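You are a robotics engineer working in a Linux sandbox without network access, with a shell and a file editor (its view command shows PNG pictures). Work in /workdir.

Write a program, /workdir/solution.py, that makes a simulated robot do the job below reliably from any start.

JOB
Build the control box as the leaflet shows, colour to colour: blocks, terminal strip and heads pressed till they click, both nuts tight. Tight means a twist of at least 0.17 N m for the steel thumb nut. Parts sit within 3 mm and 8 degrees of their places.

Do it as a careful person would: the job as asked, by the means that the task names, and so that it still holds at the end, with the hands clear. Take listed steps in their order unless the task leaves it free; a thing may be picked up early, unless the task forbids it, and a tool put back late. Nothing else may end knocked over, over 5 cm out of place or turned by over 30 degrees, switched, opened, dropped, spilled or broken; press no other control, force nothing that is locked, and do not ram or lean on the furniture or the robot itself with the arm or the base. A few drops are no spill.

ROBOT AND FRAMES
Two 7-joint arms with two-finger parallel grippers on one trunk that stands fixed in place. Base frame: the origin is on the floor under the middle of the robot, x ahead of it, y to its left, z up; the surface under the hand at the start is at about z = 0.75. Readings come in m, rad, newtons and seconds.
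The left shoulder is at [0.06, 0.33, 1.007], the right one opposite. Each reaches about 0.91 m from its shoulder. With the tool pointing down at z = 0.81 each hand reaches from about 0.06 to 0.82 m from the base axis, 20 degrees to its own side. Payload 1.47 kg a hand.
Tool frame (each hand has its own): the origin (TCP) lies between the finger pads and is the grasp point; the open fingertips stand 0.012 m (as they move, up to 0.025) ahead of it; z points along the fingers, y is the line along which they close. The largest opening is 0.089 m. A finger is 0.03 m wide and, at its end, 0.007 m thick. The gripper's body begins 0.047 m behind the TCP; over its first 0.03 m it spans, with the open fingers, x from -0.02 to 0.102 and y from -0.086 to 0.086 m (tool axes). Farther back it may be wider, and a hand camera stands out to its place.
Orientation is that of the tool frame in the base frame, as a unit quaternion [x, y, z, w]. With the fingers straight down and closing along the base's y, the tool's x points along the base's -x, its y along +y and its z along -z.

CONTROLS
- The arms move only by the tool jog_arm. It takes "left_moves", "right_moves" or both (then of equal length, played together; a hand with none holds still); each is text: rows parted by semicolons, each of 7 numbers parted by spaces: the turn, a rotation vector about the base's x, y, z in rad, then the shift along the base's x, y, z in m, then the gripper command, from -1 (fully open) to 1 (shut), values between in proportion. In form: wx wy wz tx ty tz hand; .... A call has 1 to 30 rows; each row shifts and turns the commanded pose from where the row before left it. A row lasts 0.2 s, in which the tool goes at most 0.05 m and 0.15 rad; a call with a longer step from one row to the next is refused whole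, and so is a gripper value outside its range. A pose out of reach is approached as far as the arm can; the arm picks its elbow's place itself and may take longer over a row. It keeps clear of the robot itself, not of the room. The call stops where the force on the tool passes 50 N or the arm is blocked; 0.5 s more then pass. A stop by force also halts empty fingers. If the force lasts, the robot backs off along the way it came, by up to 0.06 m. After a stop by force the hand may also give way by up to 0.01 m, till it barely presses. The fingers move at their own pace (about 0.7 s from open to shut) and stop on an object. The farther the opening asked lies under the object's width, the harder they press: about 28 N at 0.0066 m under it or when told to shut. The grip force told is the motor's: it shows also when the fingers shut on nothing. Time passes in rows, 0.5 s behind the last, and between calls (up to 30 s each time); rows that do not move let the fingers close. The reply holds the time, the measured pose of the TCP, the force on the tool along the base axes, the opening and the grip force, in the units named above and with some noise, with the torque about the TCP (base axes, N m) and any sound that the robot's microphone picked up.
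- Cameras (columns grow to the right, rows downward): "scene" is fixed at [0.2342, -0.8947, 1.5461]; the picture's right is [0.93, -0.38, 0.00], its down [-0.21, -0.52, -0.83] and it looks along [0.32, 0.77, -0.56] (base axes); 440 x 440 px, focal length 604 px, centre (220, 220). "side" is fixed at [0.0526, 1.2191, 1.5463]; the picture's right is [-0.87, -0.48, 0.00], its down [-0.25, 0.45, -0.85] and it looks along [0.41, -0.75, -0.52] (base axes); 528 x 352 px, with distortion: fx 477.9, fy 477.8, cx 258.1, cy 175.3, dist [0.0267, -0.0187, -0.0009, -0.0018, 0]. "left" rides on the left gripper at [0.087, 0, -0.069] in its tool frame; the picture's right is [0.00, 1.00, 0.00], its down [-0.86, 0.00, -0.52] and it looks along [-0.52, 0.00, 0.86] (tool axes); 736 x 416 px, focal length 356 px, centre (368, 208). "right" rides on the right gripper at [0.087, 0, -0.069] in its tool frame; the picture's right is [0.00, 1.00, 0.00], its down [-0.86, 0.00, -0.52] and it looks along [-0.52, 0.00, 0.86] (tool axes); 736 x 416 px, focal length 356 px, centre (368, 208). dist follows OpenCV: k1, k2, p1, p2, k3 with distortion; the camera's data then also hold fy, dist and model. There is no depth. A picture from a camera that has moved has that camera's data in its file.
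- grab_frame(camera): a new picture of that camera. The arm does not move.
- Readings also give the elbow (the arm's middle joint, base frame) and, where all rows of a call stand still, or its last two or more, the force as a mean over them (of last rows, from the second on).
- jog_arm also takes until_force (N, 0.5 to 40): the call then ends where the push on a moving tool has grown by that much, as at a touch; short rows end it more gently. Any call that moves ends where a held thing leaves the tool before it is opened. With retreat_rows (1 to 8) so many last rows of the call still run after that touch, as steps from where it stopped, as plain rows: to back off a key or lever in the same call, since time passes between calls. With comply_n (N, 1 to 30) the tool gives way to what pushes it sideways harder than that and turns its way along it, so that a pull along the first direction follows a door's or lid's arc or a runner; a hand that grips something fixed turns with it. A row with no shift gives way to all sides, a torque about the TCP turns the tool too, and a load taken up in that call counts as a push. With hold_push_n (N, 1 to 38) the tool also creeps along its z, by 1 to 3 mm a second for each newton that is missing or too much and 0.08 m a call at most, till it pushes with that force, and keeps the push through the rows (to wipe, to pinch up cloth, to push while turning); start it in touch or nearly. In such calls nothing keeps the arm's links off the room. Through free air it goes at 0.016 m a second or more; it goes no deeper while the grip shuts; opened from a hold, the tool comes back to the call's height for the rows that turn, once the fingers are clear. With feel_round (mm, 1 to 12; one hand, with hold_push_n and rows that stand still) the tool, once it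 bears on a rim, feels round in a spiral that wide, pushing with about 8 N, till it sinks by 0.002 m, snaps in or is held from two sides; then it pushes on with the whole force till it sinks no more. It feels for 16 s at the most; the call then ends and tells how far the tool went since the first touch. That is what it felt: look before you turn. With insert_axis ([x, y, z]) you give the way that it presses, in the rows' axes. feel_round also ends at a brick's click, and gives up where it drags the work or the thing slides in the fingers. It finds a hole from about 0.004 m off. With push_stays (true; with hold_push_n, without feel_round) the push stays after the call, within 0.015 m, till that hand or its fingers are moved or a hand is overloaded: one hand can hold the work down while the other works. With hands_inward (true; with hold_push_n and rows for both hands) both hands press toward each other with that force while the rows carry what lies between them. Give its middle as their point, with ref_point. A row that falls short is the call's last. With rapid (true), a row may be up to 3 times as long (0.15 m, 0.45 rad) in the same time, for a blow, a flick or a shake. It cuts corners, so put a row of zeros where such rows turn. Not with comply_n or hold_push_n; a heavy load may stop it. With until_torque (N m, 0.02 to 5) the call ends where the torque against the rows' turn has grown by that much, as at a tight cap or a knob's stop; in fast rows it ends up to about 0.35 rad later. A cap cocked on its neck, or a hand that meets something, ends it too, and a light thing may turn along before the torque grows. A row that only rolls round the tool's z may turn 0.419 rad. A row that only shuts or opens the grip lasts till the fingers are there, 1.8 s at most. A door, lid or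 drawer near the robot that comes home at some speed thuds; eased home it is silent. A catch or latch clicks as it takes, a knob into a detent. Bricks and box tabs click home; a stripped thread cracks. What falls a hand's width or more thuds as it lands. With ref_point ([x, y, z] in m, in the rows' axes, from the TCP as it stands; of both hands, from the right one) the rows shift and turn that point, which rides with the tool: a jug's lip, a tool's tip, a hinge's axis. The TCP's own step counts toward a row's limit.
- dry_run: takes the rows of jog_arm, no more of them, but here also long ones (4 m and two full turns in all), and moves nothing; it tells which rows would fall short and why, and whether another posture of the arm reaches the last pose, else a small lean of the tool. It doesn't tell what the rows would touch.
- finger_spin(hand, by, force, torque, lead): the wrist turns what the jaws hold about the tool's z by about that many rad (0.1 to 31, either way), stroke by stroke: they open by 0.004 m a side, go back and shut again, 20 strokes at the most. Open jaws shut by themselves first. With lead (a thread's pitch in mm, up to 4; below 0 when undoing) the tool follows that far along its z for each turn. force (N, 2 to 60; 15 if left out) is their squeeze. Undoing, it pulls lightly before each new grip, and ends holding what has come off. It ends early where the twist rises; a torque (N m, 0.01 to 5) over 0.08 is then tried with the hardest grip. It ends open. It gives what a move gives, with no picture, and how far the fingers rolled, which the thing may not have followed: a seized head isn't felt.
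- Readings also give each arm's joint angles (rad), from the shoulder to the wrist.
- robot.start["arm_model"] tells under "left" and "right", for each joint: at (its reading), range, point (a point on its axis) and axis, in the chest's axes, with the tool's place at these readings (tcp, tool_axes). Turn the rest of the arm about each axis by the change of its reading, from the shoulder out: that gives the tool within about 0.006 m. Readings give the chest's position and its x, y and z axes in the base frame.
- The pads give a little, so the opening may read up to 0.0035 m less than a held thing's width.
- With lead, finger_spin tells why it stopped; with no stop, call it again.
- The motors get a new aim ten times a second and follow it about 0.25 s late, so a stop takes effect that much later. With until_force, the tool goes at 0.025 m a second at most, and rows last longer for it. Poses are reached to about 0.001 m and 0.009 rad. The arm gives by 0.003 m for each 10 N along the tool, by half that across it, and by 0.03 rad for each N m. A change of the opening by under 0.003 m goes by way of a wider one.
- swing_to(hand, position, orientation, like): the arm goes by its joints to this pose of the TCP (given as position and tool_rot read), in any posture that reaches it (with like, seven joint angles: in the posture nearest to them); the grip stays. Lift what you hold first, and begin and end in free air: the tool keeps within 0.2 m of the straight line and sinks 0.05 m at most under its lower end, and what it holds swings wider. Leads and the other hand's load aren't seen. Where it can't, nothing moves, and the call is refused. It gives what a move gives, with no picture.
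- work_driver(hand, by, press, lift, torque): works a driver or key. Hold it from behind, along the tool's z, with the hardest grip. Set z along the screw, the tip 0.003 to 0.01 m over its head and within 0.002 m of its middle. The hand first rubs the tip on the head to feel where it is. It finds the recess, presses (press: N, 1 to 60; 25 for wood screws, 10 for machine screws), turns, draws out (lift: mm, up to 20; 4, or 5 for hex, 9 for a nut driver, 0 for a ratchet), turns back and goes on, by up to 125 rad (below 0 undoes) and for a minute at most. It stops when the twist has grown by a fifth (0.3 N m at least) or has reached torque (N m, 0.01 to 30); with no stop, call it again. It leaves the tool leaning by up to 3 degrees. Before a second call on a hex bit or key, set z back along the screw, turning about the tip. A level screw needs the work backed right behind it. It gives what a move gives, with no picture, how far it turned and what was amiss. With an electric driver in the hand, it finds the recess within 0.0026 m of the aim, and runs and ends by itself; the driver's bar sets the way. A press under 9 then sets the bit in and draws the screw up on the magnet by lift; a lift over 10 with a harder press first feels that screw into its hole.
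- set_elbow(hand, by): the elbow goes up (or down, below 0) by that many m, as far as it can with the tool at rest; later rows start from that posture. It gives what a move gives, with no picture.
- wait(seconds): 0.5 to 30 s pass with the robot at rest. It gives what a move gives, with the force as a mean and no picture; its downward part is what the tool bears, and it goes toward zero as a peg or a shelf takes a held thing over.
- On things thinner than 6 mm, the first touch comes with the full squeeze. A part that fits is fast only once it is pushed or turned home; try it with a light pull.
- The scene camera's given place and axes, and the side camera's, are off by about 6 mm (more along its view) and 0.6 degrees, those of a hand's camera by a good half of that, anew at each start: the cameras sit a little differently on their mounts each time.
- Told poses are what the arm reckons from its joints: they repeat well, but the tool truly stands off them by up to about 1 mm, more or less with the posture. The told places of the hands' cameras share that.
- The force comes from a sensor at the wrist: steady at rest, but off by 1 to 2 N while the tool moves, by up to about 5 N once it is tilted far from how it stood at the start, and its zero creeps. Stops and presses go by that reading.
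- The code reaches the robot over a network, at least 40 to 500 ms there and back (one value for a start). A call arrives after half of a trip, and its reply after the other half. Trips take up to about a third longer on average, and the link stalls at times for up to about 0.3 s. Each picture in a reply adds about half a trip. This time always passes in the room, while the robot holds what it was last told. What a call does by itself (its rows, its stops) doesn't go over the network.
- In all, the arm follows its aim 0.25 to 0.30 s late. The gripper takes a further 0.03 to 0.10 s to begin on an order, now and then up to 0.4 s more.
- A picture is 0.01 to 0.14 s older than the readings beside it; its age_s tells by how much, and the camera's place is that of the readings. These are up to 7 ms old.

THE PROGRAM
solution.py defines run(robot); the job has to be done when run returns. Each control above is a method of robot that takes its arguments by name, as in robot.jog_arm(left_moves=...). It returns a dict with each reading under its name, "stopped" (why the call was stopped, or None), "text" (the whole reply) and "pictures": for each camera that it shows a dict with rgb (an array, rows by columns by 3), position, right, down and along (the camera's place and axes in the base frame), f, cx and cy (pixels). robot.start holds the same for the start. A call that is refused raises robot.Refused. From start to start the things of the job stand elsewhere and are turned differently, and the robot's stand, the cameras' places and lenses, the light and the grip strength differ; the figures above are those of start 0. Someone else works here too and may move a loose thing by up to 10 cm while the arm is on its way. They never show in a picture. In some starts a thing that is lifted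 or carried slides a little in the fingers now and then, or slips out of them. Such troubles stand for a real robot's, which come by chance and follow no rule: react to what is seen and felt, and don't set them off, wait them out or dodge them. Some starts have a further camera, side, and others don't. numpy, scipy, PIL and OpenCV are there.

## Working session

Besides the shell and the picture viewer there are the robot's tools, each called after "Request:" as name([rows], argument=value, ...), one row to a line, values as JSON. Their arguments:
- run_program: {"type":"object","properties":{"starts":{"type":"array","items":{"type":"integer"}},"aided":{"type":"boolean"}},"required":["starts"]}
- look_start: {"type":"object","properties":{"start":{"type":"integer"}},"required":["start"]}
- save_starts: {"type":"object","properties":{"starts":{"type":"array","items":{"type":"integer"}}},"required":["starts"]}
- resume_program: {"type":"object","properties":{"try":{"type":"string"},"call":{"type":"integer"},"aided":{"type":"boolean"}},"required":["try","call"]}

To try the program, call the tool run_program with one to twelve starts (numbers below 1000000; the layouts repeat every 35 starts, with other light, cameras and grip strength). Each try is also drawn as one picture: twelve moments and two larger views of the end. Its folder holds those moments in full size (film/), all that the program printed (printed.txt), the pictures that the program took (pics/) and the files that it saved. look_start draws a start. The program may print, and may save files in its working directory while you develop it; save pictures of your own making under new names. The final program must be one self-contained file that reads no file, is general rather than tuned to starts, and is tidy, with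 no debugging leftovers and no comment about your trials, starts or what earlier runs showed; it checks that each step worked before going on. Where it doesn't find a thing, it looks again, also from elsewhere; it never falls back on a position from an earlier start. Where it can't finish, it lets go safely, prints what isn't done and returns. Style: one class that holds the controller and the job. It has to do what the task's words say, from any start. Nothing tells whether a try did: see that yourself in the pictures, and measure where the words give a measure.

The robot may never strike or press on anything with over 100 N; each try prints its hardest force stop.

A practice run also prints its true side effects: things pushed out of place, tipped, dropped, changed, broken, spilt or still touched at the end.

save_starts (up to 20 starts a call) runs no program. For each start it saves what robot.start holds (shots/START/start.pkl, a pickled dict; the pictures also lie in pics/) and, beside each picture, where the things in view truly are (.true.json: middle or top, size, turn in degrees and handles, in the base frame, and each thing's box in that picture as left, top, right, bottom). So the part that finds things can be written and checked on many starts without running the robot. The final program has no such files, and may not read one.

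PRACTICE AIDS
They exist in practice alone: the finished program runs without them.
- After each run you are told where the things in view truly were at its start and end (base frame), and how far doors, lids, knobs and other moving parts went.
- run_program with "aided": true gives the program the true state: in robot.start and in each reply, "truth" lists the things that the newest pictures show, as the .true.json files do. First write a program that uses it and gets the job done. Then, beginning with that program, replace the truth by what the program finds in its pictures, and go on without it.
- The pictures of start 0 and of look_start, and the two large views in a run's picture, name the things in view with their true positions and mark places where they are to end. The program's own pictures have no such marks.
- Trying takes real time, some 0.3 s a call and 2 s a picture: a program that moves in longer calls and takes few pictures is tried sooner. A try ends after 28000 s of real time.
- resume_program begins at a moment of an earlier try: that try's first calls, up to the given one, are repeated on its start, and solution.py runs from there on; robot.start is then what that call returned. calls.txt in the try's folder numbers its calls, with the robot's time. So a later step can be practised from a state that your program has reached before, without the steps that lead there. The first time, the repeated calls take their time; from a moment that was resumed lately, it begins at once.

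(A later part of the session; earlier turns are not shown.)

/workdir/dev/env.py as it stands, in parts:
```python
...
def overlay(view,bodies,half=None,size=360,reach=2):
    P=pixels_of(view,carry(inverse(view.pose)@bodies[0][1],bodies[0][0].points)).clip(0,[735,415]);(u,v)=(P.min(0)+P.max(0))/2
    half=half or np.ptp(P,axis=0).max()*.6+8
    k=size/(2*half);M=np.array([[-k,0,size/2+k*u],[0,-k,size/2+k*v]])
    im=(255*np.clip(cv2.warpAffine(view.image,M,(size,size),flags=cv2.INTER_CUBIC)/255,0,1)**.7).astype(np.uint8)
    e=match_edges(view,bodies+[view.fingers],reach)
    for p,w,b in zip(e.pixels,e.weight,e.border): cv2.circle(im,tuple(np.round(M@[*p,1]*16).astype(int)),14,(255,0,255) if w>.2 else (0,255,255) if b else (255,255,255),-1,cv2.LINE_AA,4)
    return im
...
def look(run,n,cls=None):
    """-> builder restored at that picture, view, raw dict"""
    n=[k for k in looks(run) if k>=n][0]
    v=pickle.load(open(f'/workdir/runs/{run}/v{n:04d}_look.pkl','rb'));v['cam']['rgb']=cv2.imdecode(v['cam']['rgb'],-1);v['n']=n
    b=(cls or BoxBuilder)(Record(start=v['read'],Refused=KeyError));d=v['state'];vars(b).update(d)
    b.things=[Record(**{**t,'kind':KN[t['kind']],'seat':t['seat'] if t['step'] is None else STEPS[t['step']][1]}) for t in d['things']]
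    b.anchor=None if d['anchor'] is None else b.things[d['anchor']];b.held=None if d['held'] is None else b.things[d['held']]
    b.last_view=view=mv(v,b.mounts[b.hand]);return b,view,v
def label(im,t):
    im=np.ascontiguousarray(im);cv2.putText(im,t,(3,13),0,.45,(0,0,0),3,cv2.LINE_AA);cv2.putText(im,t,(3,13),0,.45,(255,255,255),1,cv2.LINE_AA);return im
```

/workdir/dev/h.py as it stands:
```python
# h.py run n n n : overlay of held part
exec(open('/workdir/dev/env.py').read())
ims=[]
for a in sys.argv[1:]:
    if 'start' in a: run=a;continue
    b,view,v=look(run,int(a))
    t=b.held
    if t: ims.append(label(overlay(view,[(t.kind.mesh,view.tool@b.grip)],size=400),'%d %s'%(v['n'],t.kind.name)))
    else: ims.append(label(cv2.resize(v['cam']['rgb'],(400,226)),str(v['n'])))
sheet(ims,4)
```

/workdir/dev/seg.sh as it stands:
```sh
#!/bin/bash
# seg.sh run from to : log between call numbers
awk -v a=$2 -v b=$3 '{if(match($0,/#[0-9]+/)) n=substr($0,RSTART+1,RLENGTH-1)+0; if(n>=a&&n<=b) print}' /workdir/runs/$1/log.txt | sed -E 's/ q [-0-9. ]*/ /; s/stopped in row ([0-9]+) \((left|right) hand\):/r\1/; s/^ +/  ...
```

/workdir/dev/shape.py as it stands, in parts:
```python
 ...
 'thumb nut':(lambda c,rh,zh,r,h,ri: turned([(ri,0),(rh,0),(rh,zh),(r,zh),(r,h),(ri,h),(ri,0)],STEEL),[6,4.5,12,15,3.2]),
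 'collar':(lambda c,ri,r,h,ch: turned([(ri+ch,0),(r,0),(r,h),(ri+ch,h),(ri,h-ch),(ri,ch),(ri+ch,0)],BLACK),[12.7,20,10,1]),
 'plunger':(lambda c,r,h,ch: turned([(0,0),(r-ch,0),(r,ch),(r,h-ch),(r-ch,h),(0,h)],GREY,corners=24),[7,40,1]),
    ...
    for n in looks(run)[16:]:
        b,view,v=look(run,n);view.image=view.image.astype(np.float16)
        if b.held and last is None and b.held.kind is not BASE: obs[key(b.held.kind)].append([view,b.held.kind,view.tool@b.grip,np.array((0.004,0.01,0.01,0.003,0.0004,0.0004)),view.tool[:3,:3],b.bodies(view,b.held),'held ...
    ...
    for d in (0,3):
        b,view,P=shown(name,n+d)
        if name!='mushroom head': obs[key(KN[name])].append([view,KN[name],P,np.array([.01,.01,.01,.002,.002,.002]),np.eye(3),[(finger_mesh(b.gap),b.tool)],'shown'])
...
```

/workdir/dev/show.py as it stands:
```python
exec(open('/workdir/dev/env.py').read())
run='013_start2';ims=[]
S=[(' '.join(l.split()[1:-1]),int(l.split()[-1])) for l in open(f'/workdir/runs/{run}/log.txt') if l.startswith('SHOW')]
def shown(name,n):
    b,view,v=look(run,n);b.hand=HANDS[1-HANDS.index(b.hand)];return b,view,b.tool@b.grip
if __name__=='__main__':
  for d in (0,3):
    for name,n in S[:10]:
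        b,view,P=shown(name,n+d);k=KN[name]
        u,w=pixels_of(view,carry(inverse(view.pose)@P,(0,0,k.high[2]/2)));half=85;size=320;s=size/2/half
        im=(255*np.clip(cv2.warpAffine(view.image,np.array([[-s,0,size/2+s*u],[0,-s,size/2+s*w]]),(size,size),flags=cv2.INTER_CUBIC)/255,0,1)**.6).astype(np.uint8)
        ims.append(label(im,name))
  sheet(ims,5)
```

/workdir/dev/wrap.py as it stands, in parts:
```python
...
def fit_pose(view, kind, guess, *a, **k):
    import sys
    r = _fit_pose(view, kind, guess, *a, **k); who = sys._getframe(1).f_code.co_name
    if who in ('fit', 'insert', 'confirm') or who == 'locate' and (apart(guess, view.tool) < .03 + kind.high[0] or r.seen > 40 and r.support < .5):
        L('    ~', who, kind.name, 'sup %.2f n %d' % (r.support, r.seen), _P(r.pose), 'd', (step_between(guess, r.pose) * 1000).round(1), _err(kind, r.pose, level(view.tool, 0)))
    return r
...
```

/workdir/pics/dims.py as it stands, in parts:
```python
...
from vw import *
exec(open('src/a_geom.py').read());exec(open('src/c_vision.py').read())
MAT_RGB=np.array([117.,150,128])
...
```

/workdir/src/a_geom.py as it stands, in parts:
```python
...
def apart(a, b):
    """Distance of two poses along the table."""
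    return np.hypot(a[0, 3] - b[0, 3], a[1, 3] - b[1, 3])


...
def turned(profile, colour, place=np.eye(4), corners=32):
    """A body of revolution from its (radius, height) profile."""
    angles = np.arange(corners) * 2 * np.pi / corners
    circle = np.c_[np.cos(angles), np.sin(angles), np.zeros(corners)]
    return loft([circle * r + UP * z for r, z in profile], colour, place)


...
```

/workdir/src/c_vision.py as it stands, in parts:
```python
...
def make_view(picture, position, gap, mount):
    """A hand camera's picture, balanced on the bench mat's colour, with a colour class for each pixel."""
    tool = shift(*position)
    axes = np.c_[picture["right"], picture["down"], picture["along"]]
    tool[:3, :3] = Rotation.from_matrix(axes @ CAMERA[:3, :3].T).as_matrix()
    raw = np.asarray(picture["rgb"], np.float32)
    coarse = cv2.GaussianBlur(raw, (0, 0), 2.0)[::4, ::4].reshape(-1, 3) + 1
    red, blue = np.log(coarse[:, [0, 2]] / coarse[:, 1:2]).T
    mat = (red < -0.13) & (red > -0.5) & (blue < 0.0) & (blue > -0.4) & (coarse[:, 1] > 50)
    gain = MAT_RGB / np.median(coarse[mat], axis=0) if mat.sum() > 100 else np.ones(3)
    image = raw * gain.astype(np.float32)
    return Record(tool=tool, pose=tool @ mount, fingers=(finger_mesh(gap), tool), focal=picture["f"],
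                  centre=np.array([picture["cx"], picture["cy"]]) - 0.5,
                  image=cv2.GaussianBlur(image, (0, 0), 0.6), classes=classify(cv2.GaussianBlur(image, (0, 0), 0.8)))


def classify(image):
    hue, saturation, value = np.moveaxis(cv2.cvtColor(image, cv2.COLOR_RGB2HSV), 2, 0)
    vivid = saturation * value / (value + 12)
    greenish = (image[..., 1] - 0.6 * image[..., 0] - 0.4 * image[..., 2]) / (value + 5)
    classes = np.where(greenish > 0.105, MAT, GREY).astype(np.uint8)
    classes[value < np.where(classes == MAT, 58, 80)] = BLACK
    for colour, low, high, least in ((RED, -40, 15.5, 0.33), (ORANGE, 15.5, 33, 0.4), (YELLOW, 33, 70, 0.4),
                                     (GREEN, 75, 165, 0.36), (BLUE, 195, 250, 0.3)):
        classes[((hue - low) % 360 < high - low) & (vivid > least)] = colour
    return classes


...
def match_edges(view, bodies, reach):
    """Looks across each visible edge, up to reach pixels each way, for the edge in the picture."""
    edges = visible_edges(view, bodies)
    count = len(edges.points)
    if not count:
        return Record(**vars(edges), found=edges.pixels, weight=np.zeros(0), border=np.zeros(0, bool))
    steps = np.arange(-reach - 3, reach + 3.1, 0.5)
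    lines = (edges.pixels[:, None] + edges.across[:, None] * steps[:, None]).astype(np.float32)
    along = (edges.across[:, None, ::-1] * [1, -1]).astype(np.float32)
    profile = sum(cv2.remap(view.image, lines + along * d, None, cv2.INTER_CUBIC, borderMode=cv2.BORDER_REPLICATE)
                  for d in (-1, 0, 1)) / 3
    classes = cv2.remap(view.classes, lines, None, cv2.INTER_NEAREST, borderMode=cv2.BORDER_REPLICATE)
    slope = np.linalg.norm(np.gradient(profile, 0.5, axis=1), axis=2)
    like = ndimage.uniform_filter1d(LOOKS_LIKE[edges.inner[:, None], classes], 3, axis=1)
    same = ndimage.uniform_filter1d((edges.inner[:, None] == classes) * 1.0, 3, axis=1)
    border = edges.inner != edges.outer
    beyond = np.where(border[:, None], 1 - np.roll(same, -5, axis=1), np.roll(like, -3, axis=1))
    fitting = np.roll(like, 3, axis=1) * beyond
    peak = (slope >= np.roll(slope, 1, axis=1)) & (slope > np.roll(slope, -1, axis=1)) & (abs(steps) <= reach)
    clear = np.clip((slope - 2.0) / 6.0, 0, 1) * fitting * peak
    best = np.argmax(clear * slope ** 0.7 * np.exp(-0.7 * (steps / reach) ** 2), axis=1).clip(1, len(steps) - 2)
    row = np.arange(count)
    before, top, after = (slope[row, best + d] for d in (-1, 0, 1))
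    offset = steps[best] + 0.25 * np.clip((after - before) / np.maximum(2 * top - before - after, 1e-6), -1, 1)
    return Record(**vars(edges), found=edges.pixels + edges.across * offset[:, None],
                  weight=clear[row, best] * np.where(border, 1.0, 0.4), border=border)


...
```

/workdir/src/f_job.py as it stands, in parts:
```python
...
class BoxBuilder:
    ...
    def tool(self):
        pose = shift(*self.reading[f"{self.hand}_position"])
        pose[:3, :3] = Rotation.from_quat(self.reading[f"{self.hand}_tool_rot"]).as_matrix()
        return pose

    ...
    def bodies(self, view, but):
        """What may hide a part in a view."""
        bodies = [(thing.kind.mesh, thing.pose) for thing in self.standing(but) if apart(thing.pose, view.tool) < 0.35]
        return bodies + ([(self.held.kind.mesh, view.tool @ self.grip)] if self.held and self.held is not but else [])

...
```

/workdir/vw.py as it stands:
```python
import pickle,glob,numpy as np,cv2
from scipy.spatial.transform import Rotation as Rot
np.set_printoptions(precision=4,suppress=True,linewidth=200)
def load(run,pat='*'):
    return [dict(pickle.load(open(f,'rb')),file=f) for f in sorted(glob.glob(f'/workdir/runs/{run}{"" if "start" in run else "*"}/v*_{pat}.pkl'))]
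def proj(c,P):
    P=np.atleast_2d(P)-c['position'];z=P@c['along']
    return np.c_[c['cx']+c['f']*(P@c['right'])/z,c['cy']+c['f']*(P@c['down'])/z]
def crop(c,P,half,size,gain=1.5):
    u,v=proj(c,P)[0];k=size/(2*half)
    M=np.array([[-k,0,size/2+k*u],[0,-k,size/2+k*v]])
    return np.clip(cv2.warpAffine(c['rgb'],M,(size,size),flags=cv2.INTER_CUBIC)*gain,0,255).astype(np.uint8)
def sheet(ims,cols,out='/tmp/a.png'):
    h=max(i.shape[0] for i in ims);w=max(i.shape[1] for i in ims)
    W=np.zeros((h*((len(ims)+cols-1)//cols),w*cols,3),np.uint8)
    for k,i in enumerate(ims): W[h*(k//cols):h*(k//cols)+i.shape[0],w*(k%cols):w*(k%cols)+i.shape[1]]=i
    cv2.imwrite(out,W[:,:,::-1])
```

```bash
cd /workdir; f(){ dev/seg.sh $@ | grep -vE 'locate|^ #[0-9]+ look $' | sed -E 's/ d \[[^]]*\]//; s/\(0[^)]*\)//'; echo; }; f 014_start17 497 532; f 014_start17 292 306; f 014_start3 388 402; f 014_start5 116 131
```

```text
 #497 look held 
 ~ fit lamp lens sup 0.36 n 52  
 ~ fit lamp lens sup 0.35 n 56  
 ~ fit lamp lens sup 0.42 n 54  
 ~ fit lamp lens sup 0.32 n 51  
 ~ fit lamp lens sup 0.25 n 51  
 ~ fit lamp lens sup 0.25 n 55  
 ~ fit lamp lens sup 0.41 n 57  
 ~ insert cover sup 0.89 n 86  ERR [ 0. -0.1 -0.1] tilt 0
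 #498  r [0.4709, -0.0747, 0.8638] F [-0.4, 0.0, -0.6] gap 0.0307 
 #499  r [0.4699, -0.0755, 0.8622] F [-0.2, 0.2, -0.6] gap 0.0307 
 #500  r [0.4712, -0.0747, 0.8589] F [-0.2, 0.1, -0.5] gap 0.0307 
 #501  r 3 [0.4714, -0.0744, 0.8551] F [-0.2, 0.1, 0.0] gap 0.0307 r4 TOUCH 
 #502  r 7 [0.4712, -0.0745, 0.855] F [-0.8, -0.2, 0.1] gap 0.0307 r4 TOUCH 
 #503  r [0.4711, -0.0745, 0.8621] F [-0.1, 0.1, -0.5] gap 0.0307 
 #504  r [0.4711, -0.076, 0.8681] F [-0.1, 0.2, -0.4] gap 0.0307 
 #506 look held 
 ~ fit lamp lens sup 0.43 n 57  
 ~ fit lamp lens sup 0.43 n 55  
 ~ fit lamp lens sup 0.47 n 55  
 ~ fit lamp lens sup 0.39 n 57  
 ~ fit lamp lens sup 0.23 n 60  
 ~ fit lamp lens sup 0.24 n 59  
 ~ fit lamp lens sup 0.41 n 64  
 ~ insert cover sup 0.90 n 93  ERR [ 0.3 -0.3 0. ] tilt 0
 #507  r [0.4706, -0.0734, 0.8655] F [-0.2, 0.0, -0.8] gap 0.0307 
 #508  r [0.4716, -0.0743, 0.8627] F [-0.2, 0.1, -0.4] gap 0.0307 
 #509  r [0.4697, -0.0738, 0.8603] F [-0.2, 0.1, -0.4] gap 0.0307 
 #510  r 3 [0.4706, -0.074, 0.8547] F [-0.2, 0.2, -0.2] gap 0.0307 r6 TOUCH 
 #511  r 7 [0.4708, -0.0738, 0.8547] F [-0.2, 0.1, 0.4] gap 0.0307 r4 TOUCH 
 #512  r [0.4697, -0.0739, 0.8632] F [-0.3, 0.3, -0.5] gap 0.0307 
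 #513  r [0.4712, -0.0739, 0.8691] F [-0.3, 0.3, -0.6] gap 0.0307 
 #515 look held 
 ~ fit lamp lens sup 0.43 n 54  
 ~ fit lamp lens sup 0.43 n 55  
 ~ fit lamp lens sup 0.42 n 53  
 ~ fit lamp lens sup 0.45 n 52  
 ~ fit lamp lens sup 0.24 n 57  
 ~ fit lamp lens sup 0.20 n 58  
 ~ fit lamp lens sup 0.41 n 55  
 ~ insert cover sup 0.88 n 95  ERR [-0.1 -0.3 -0.2] tilt 0
 #516  r [0.4712, -0.0716, 0.8656] F [0.1, 0.1, -0.5] gap 0.0307 
 #517  r [0.4712, -0.0717, 0.8625] F [-0.3, 0.3, -0.5] gap 0.0307 
 #518  r 3 [0.4716, -0.0712, 0.8546] F [0.0, 0.2, -0.2] gap 0.0307 r6 TOUCH 
 #519  r 7 [0.4718, -0.0711, 0.8546] F [-0.5, 0.2, -0.2] gap 0.0307 r4 TOUCH 
 #520  r [0.4711, -0.0721, 0.8634] F [-0.6, 0.1, -0.5] gap 0.0307 
 #521  r [0.4718, -0.0731, 0.8694] F [-0.2, 0.2, -0.6] gap 0.0307 
 #523 look held 
 ~ fit lamp lens sup 0.41 n 58  
 ~ fit lamp lens sup 0.41 n 62  
 ~ fit lamp lens sup 0.43 n 56  
 ~ fit lamp lens sup 0.41 n 56  
 ~ fit lamp lens sup 0.23 n 57  
 ~ fit lamp lens sup 0.15 n 58  
 ~ fit lamp lens sup 0.44 n 57  
 ~ insert cover sup 0.88 n 92  ERR [-0.1 -0.1 -0.2] tilt 0
 #524  r [0.4713, -0.0737, 0.8652] F [-0.4, 0.3, -0.5] gap 0.0307 
 #525  r [0.4706, -0.0732, 0.8625] F [-0.1, 0.1, -0.4] gap 0.0307 
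 #526  r [0.4713, -0.0743, 0.8599] F [-0.2, 0.4, -0.4] gap 0.0307 
 #527  r 3 [0.4708, -0.0742, 0.8529] F [-0.4, 0.1, -0.3] gap 0.0307 r6 TOUCH 
 #528  r 7 [0.471, -0.0746, 0.8478] F [-0.9, -0.6, 1.7] gap 0.0307 
 #529  r 14 [0.4711, -0.0751, 0.8463] F [-0.5, -0.5, 0.1] gap 0.0307 r9 TOUCH {'heard': 'snap'}
 #530  r [0.4709, -0.0735, 0.8463] F [-0.4, 0.2, -0.4] gap 0.0381 
 #531  r [0.4708, -0.0744, 0.889] F [0.0, 0.2, -0.2] gap 0.0381 

 #292 look held ERR [ 1.7 -0.8 -1.4] tilt 1
 ~ fit collar sup 0.55 n 123  ERR [ 1.8 -0.8 -1.4] tilt 1
 ~ insert cover sup 0.67 n 320  ERR [-0.1 -0.2 -0.3] tilt 0
 #293  l [0.4545, 0.0254, 0.8589] F [0.1, 0.3, -0.7] gap 0.04 
 #294  l [0.4545, 0.0256, 0.8569] F [-0.2, 0.6, -1.0] gap 0.04 
 #295  l 3 [0.4547, 0.0251, 0.8492] F [-0.1, 0.8, -0.6] gap 0.04 r6 TOUCH 
 #296  l 7 [0.454, 0.0259, 0.8396] F [0.0, 0.8, -0.3] gap 0.04 r8 TOUCH 
 #297  l [0.4544, 0.0255, 0.8575] F [0.0, 0.5, -0.8] gap 0.04 
 #298  l [0.4544, 0.0258, 0.8635] F [-0.1, 0.2, -0.9] gap 0.04 
 #300 look held ERR [ 1.4 -0.8 -1.4] tilt 13
 ~ fit collar sup 0.12 n 127  ERR [ 2.6 -0.8 -1.4] tilt 13
 ~ fit collar sup 0.53 n 133  ERR [ 1.1 -0.8 -0.6] tilt 13
 ~ fit collar sup 0.52 n 134  ERR [ 1.2 -0.9 -0.7] tilt 13
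 ~ fit collar sup 0.53 n 132  ERR [ 1.2 -0.8 -0.7] tilt 13
 ~ fit collar sup 0.27 n 143  ERR [ 2.6 -0.7 -6. ] tilt 13
 ~ fit collar sup 0.26 n 145  ERR [ 2.8 -0.6 -6.4] tilt 13
 ~ fit collar sup 0.53 n 134  ERR [ 1.1 -0.9 -0.6] tilt 13
 ~ insert cover sup 0.67 n 320  ERR [-0.3 -0.3 -0.4] tilt 0
 #301  l [0.4506, 0.0291, 0.8574] F [-0.4, 0.6, -0.7] gap 0.04 
 #302  l [0.4507, 0.029, 0.8557] F [-0.3, 0.9, -0.8] gap 0.04 
 #303  l [0.4513, 0.03, 0.8532] F [0.0, 0.6, -0.9] gap 0.04 
 #304  l 3 [0.4514, 0.0299, 0.8483] F [-0.5, 1.0, -0.6] gap 0.04 r5 TOUCH 
 #305  l 7 [0.4516, 0.0298, 0.8315] F [-0.4, 0.6, -0.2] gap 0.04 r11 TOUCH 
 #306  l [0.4515, 0.0299, 0.8314] F [-0.2, 0.7, -0.8] gap 0.0468 

 #389 look held ERR [ 0.7 -0.1 -0.3] tilt 0
 ~ fit plunger sup 0.66 n 39  ERR [ 0.7 -0.1 -0.3] tilt 0
 ~ insert cover sup 0.89 n 336  ERR [0.4 0.5 0.1] tilt 0
 #390  r [0.4077, -0.1426, 0.8825] F [1.1, 0.1, 0.2] gap 0.014 
 #391  r [0.4075, -0.1427, 0.8805] F [0.8, 0.0, 0.4] gap 0.014 
 #392  r [0.4082, -0.1425, 0.8784] F [0.7, 0.2, 0.4] gap 0.014 
 #393  r 3 [0.4083, -0.1426, 0.8732] F [0.8, 0.1, 0.9] gap 0.014 r5 TOUCH 
 #394  r 7 [0.4082, -0.1427, 0.8731] F [0.7, 0.0, 1.0] gap 0.014 r3 TOUCH 
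 #395  r [0.408, -0.1427, 0.8813] F [0.7, 0.1, 0.3] gap 0.014 
 #396  r [0.408, -0.1423, 0.8871] F [0.5, 0.1, 0.5] gap 0.014 
 #398 look held ERR [ 0.2 0.5 -0.1] tilt 0
 ~ fit plunger sup 0.68 n 41  ERR [ 0.2 0.5 -0.1] tilt 0
 ~ insert cover sup 0.88 n 333  ERR [0.3 0.5 0.1] tilt 0
 #399  r [0.4077, -0.1427, 0.8834] F [0.9, 0.5, 0.7] gap 0.014 
 #400  r [0.4076, -0.1428, 0.8803] F [0.6, 0.3, 0.5] gap 0.014 
 #401  r [0.4081, -0.1424, 0.8782] F [0.6, 0.7, 0.3] gap 0.014 
 #402  r 3 [0.4082, -0.1425, 0.8496] F [0.8, -0.1, 0.5] gap 0.014 

 #117 look held ERR [-2.5 -0.9 1.8] tilt 12
 ~ fit blue block sup 0.37 n 106  ERR [ 0.3 -0.8 1.8] tilt 12
 ~ fit blue block sup 0.75 n 86  ERR [ 0.1 -0.5 0.9] tilt 12
 ~ fit blue block sup 0.31 n 93  ERR [-2.3 -0.6 -2.3] tilt 12
 ~ fit blue block sup 0.31 n 93  ERR [-2.3 -0.6 -2.7] tilt 12
 ~ fit blue block sup 0.32 n 96  ERR [-2. -0.4 -3.5] tilt 12
 ~ fit blue block sup 0.34 n 95  ERR [-1.8 -0.5 -4.7] tilt 12
 ~ fit blue block sup 0.73 n 85  ERR [ 0.5 -0.5 0.4] tilt 12
 ~ insert base sup 0.84 n 191  ERR [-0.3 0.1 0.9] tilt 0
 #118  l [0.4652, 0.1512, 0.8173] F [0.0, 0.3, -0.7] gap 0.0281 
 #119  l [0.4634, 0.1517, 0.8152] F [0.0, 0.1, -0.6] gap 0.0281 
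 #120  l [0.4651, 0.1509, 0.8126] F [-0.1, 0.5, -0.4] gap 0.0281 
 #121  l 3 [0.4651, 0.1507, 0.808] F [-0.3, 0.3, 0.1] gap 0.0281 r5 TOUCH 
 #122  l 7 [0.4651, 0.1507, 0.808] F [-0.3, 0.5, 0.3] gap 0.0281 r4 TOUCH 
 #123  l [0.465, 0.1511, 0.8154] F [0.0, 0.2, -0.6] gap 0.0281 
 #124  l [0.465, 0.1511, 0.8217] F [0.0, 0.2, -0.6] gap 0.0281 
 #126 look held ERR [ 0.5 -0.3 0.2] tilt 1
 ~ fit blue block sup 0.52 n 88  ERR [ 0.5 -0.3 0.2] tilt 1
 ~ insert base sup 0.86 n 146  ERR [-0.2 0.1 0.8] tilt 0
 #127  l [0.4633, 0.1515, 0.8181] F [-0.5, 0.1, -0.5] gap 0.0281 
 #128  l [0.465, 0.1509, 0.8143] F [0.1, 0.1, -0.6] gap 0.0281 
 #129  l [0.4649, 0.1512, 0.8132] F [0.0, -0.1, -0.4] gap 0.0281 
 #130  l 3 [0.4646, 0.1511, 0.8075] F [-0.5, 0.3, 0.3] gap 0.0281 r5 TOUCH 
 #131  l 7 [0.4648, 0.1515, 0.8024] F [0.4, 1.0, 0.6] gap 0.0281 r4 TOUCH {'heard': 'snap'}
```

```bash
cd /workdir && export OMP_NUM_THREADS=1 && dev/seg.sh 014_start17 278 289 | grep -E 'collar|look|pick' | cut -c1-150; dev/seg.sh 014_start17 483 494 | grep -E 'lens|look|pick' | cut -c1-150;  python dev/h.py 014_start17 288 292 493 497 470 474 447 451 424 428 365 369
```

```text
 #278 look 
== collar x-52 #278 cpu 37
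 pick collar left (0.4748 -0.1972 0.7501 y0.0 t0.0) cost 0.68 lean 0.00 open 54 w 40 -> (0.4534 0.0267 0.8037 y24.4 t0.1)
 #282 look 
 ~ locate collar sup 0.59 n 170 (0.4746 -0.1974 0.7501 y0.0 t0.0) d [-0.1 0. 0. -0.2 -0.3 0.1] ERR [ 0.4 -0.7 -0. ] tilt 0
 #288 look held ERR [-0.7 -0.2 -0.1] tilt 0
 ~ fit collar sup 0.48 n 121 (0.4525 0.0268 0.8389 y25.0 t0.7) d [-13.4 -12.5 -0. -0.1 0.2 -0.1] ERR [-0.4 -0.3 -0.2] tilt 0
 ~ fit collar sup 0.55 n 121 (0.4517 0.0277 0.8376 y25.0 t0.7) d [-3.4 7.9 0.1 -0.9 1. -1.4] ERR [ 0.7 -0.3 -1.5] tilt 0
 ~ fit collar sup 0.56 n 121 (0.4517 0.0277 0.8375 y25.0 t1.0) d [-0.3 12.9 0.1 -0.9 1.1 0.5] ERR [ 0.7 -0.3 -1.6] tilt 0
 ~ fit collar sup 0.58 n 121 (0.4516 0.0278 0.8374 y25.0 t1.1) d [ 2.5 14.7 0.1 -1. 1.2 2.4] ERR [ 0.8 -0.3 -1.7] tilt 0
 ~ fit collar sup 0.31 n 123 (0.4515 0.0279 0.8364 y25.0 t2.0) d [-20.1 -34.6 -0.1 -1.1 1.3 4.4] ERR [ 1.2 -0.2 -2.7] tilt 0
 ~ fit collar sup 0.09 n 149 (0.4522 0.0272 0.8302 y25.0 t0.3) d [-5. 0.9 0. -0.5 0.6 1.2] ERR [ 0.1 -0.3 -8.9] tilt 0
 ~ fit collar sup 0.55 n 120 (0.4518 0.0277 0.8376 y25.0 t0.6) d [-4.4 6. 0. -0.9 1. -4.3] ERR [ 0.7 -0.3 -1.5] tilt 0
 #483 look 
== lamp lens x52 #483 cpu 66
 pick lamp lens right (0.5550 -0.1483 0.7500 y0.0 t0.0) cost 0.23 lean 0.00 open 45 w 31 -> (0.4704 -0.0761 0.8147 y54.4 t0.1)
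 #487 look 
 ~ locate lamp lens sup 0.64 n 100 (0.5551 -0.1488 0.7500 y0.0 t0.0) d [ 0. 0. -0. 0.2 -0.6 -0. ] 
 #493 look held 
 ~ fit lamp lens sup 0.51 n 61 (0.4701 -0.0764 0.8637 y54.5 t0.4) d [-0.5 0.4 0. -0. -0.3 -0. ] 
```

View /tmp/a.png

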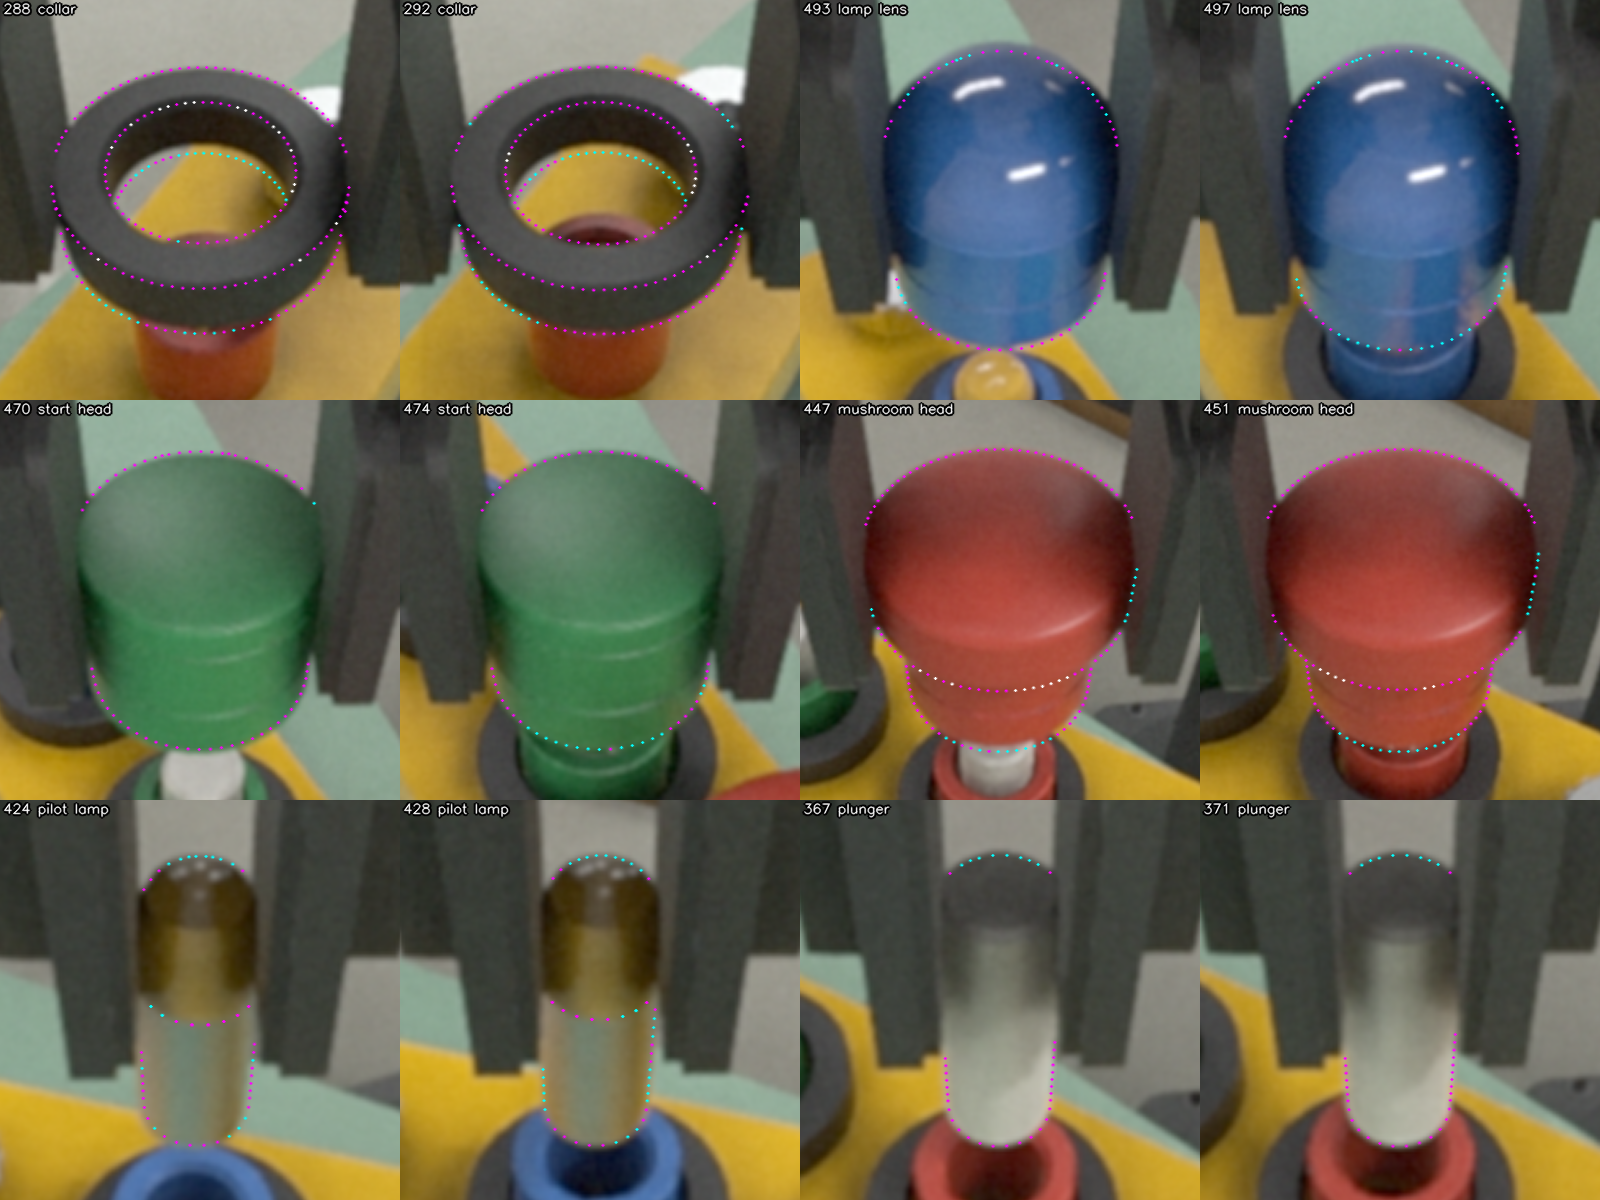

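```bash
cd /workdir && export OMP_NUM_THREADS=1 OPENBLAS_NUM_THREADS=1 && python - <<'EOF'
p='src/c_vision.py';s=open(p).read()
s=s.replace("""focal=picture["f"],
""","""focal=picture["f"], credit=0,
""")
s=s.replace("fitting = np.roll(like, 3, axis=1) * beyond","fitting = np.maximum(np.roll(like, 3, axis=1) * beyond, view.credit)")
s=s.replace('''def classify(image):''','''def lenient(view):
    """The view with some credit for edges of any colour, as shade and gloss change a part's own."""
    return Record(**{**vars(view), "credit": 0.3})


def classify(image):''')
open(p,'w').write(s)
p='dev/shape.py';s=open(p).read()
s=s.replace("view.image=view.image.astype(np.float16)","view.image=view.image.astype(np.float16);view.credit=.3")
s=s.replace("b,view,P=shown(name,n+d)","b,view,P=shown(name,n+d);view.credit=.3")
s=s.replace("turned([(ri+ch,0),(r,0),(r,h),(ri+ch,h),(ri,h-ch),(ri,ch),(ri+ch,0)],BLACK),[12.7,20,10,1])","turned([(ri+ch,0),(r-co,0),(r,co),(r,h-co),(r-co,h),(ri+ch,h),(ri,h-ch),(ri,ch),(ri+ch,0)],BLACK),[12.7,20,10,1,.5])").replace("lambda c,ri,r,h,ch:","lambda c,ri,r,h,ch,co:")
open(p,'w').write(s)
EOF
python dev/shape.py 014_start3 014_start17 014_start7 013_start2 | cut -c1-230
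```

```text
block [20.04 28.23 34.17  9.18  2.73 34.93  2.96 35.71] +- [0.  0.  0.1 0.  0.  0.1 0.  0.1] t0.85 h0.82 t0.38 t0.85 h0.81 t0.48 t0.84 h0.84 t0.40 t0.78 h0.76 t0.77 t0.84 h0.79 s0.87 s0.92
terminal strip [13.71 32.3  32.16 10.22  2.87 32.8 ] +- [0.1 0.  0.1 0.  0.  0.1] t0.80 h0.79 t0.70 t0.77 h0.80 t0.69 t0.79 h0.78 t0.70 t0.79 s0.87 s0.88
thumb nut [ 6.36  4.31 11.78 15.6   3.2 ] +- [0.  0.1 0.  0.1 0. ] t0.80 h0.82 t0.00 t0.82 h0.82 t0.00 t0.73 h0.83 t0.00 t0.71 h0.82 t0.00 t0.83 h0.83 s0.54 s0.65
collar [12.84 20.16  9.1   0.61  0.13] +- [0.  0.  0.2 0.1 0.1] t0.67 t0.20 t0.68 h0.94 t0.00 t0.75 h0.92 t0.00 t0.75 h0.94 t0.00 t0.72 h0.88 t0.00 s0.53 s0.91
plunger [ 7.14 40.69  1.51] +- [0.  0.3 0.2] t0.89 h0.85 t0.00 t0.83 h0.82 t0.00 t0.90 h0.85 t0.00 t0.88 h0.73 t0.84 h0.83 t0.00 s0.88 s0.92
pilot lamp [ 6.84 25.67 33.57 41.31] +- [0.  0.1 0.3 0.2] t0.79 h0.75 t0.00 t0.69 h0.78 t0.00 t0.79 h0.81 t0.00 t0.73 s0.85 s0.77
mushroom head [15.83 21.43 19.93 19.77 30.53 16.47 33.15 34.  ] +- [0.1 0.2 0.  0.  0.1 1.  0.8 1.5] t0.79 h0.89 t0.00 t0.79 h0.91 t0.00 t0.78
start head [15.68 24.27 14.64 25.14] +- [0.  0.2 1.1 0.9] t0.72 h0.90 t0.00 t0.66 h0.85 t0.00 t0.67 s0.83 s0.90
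lamp lens [15.69 18.92 32.21] +- [0.  0.3 0.2] t0.75 h0.61 t0.00 t0.67 h0.60 t0.00 t0.72 s0.54 s0.74
cable gland [-16.32 -13.04  -8.53   1.69  22.36  15.34   7.83   7.98  13.67   5.28  15.98] +- [0.5 0.5 0.5 0.5 0.  0.1 0.  0.1 0.5 0.2 0.5] t0.86 h0.67 t0.85 h0.71 t0.56 t0.77 t0.08 t0.71 h0.78 t0.63 t0.81 h0.76 t0.64 t0.84 s0.54 
cover [239.49  57.58  30.34   8.71  11.9   49.86  52.22] +- [0.8 0.2 0.4 0.  0.  0.3 0.2] t0.91 h0.87 t0.23 t0.90 h0.86 t0.23 t0.91 h0.86 t0.17
```

```bash
cd /workdir && export OMP_NUM_THREADS=1 OPENBLAS_NUM_THREADS=1 && python - <<'EOF'
exec(open('/workdir/dev/env.py').read())
ims=[]
for run,n in (('014_start17',487),('014_start17',493),('014_start3',487),('014_start3',493),('014_start3',497),('014_start3',506),('014_start7',376),('014_start7',213)):
    b,view,v=look(run,n);view=lenient(view)
    k=LAMP if n==376 else NUT if n==213 else HEADS[BLUE]
    t=min([t for t in b.things if t.kind is k],key=lambda t:apart(t.pose,view.tool))
    P=view.tool@b.grip if b.held else t.pose
    if n==376: P=b.box@STEPS[13][1]
    if n==213: P=b.box@STEPS[6][1]
    f=fit_pose(view,k,P,b.bodies(view,t));ims.append(label(overlay(view,[(k.mesh,f.pose)]+b.bodies(view,t),size=400),'%.2f'%f.support))
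sheet(ims,4)
EOF
```

```text
(no output)
```

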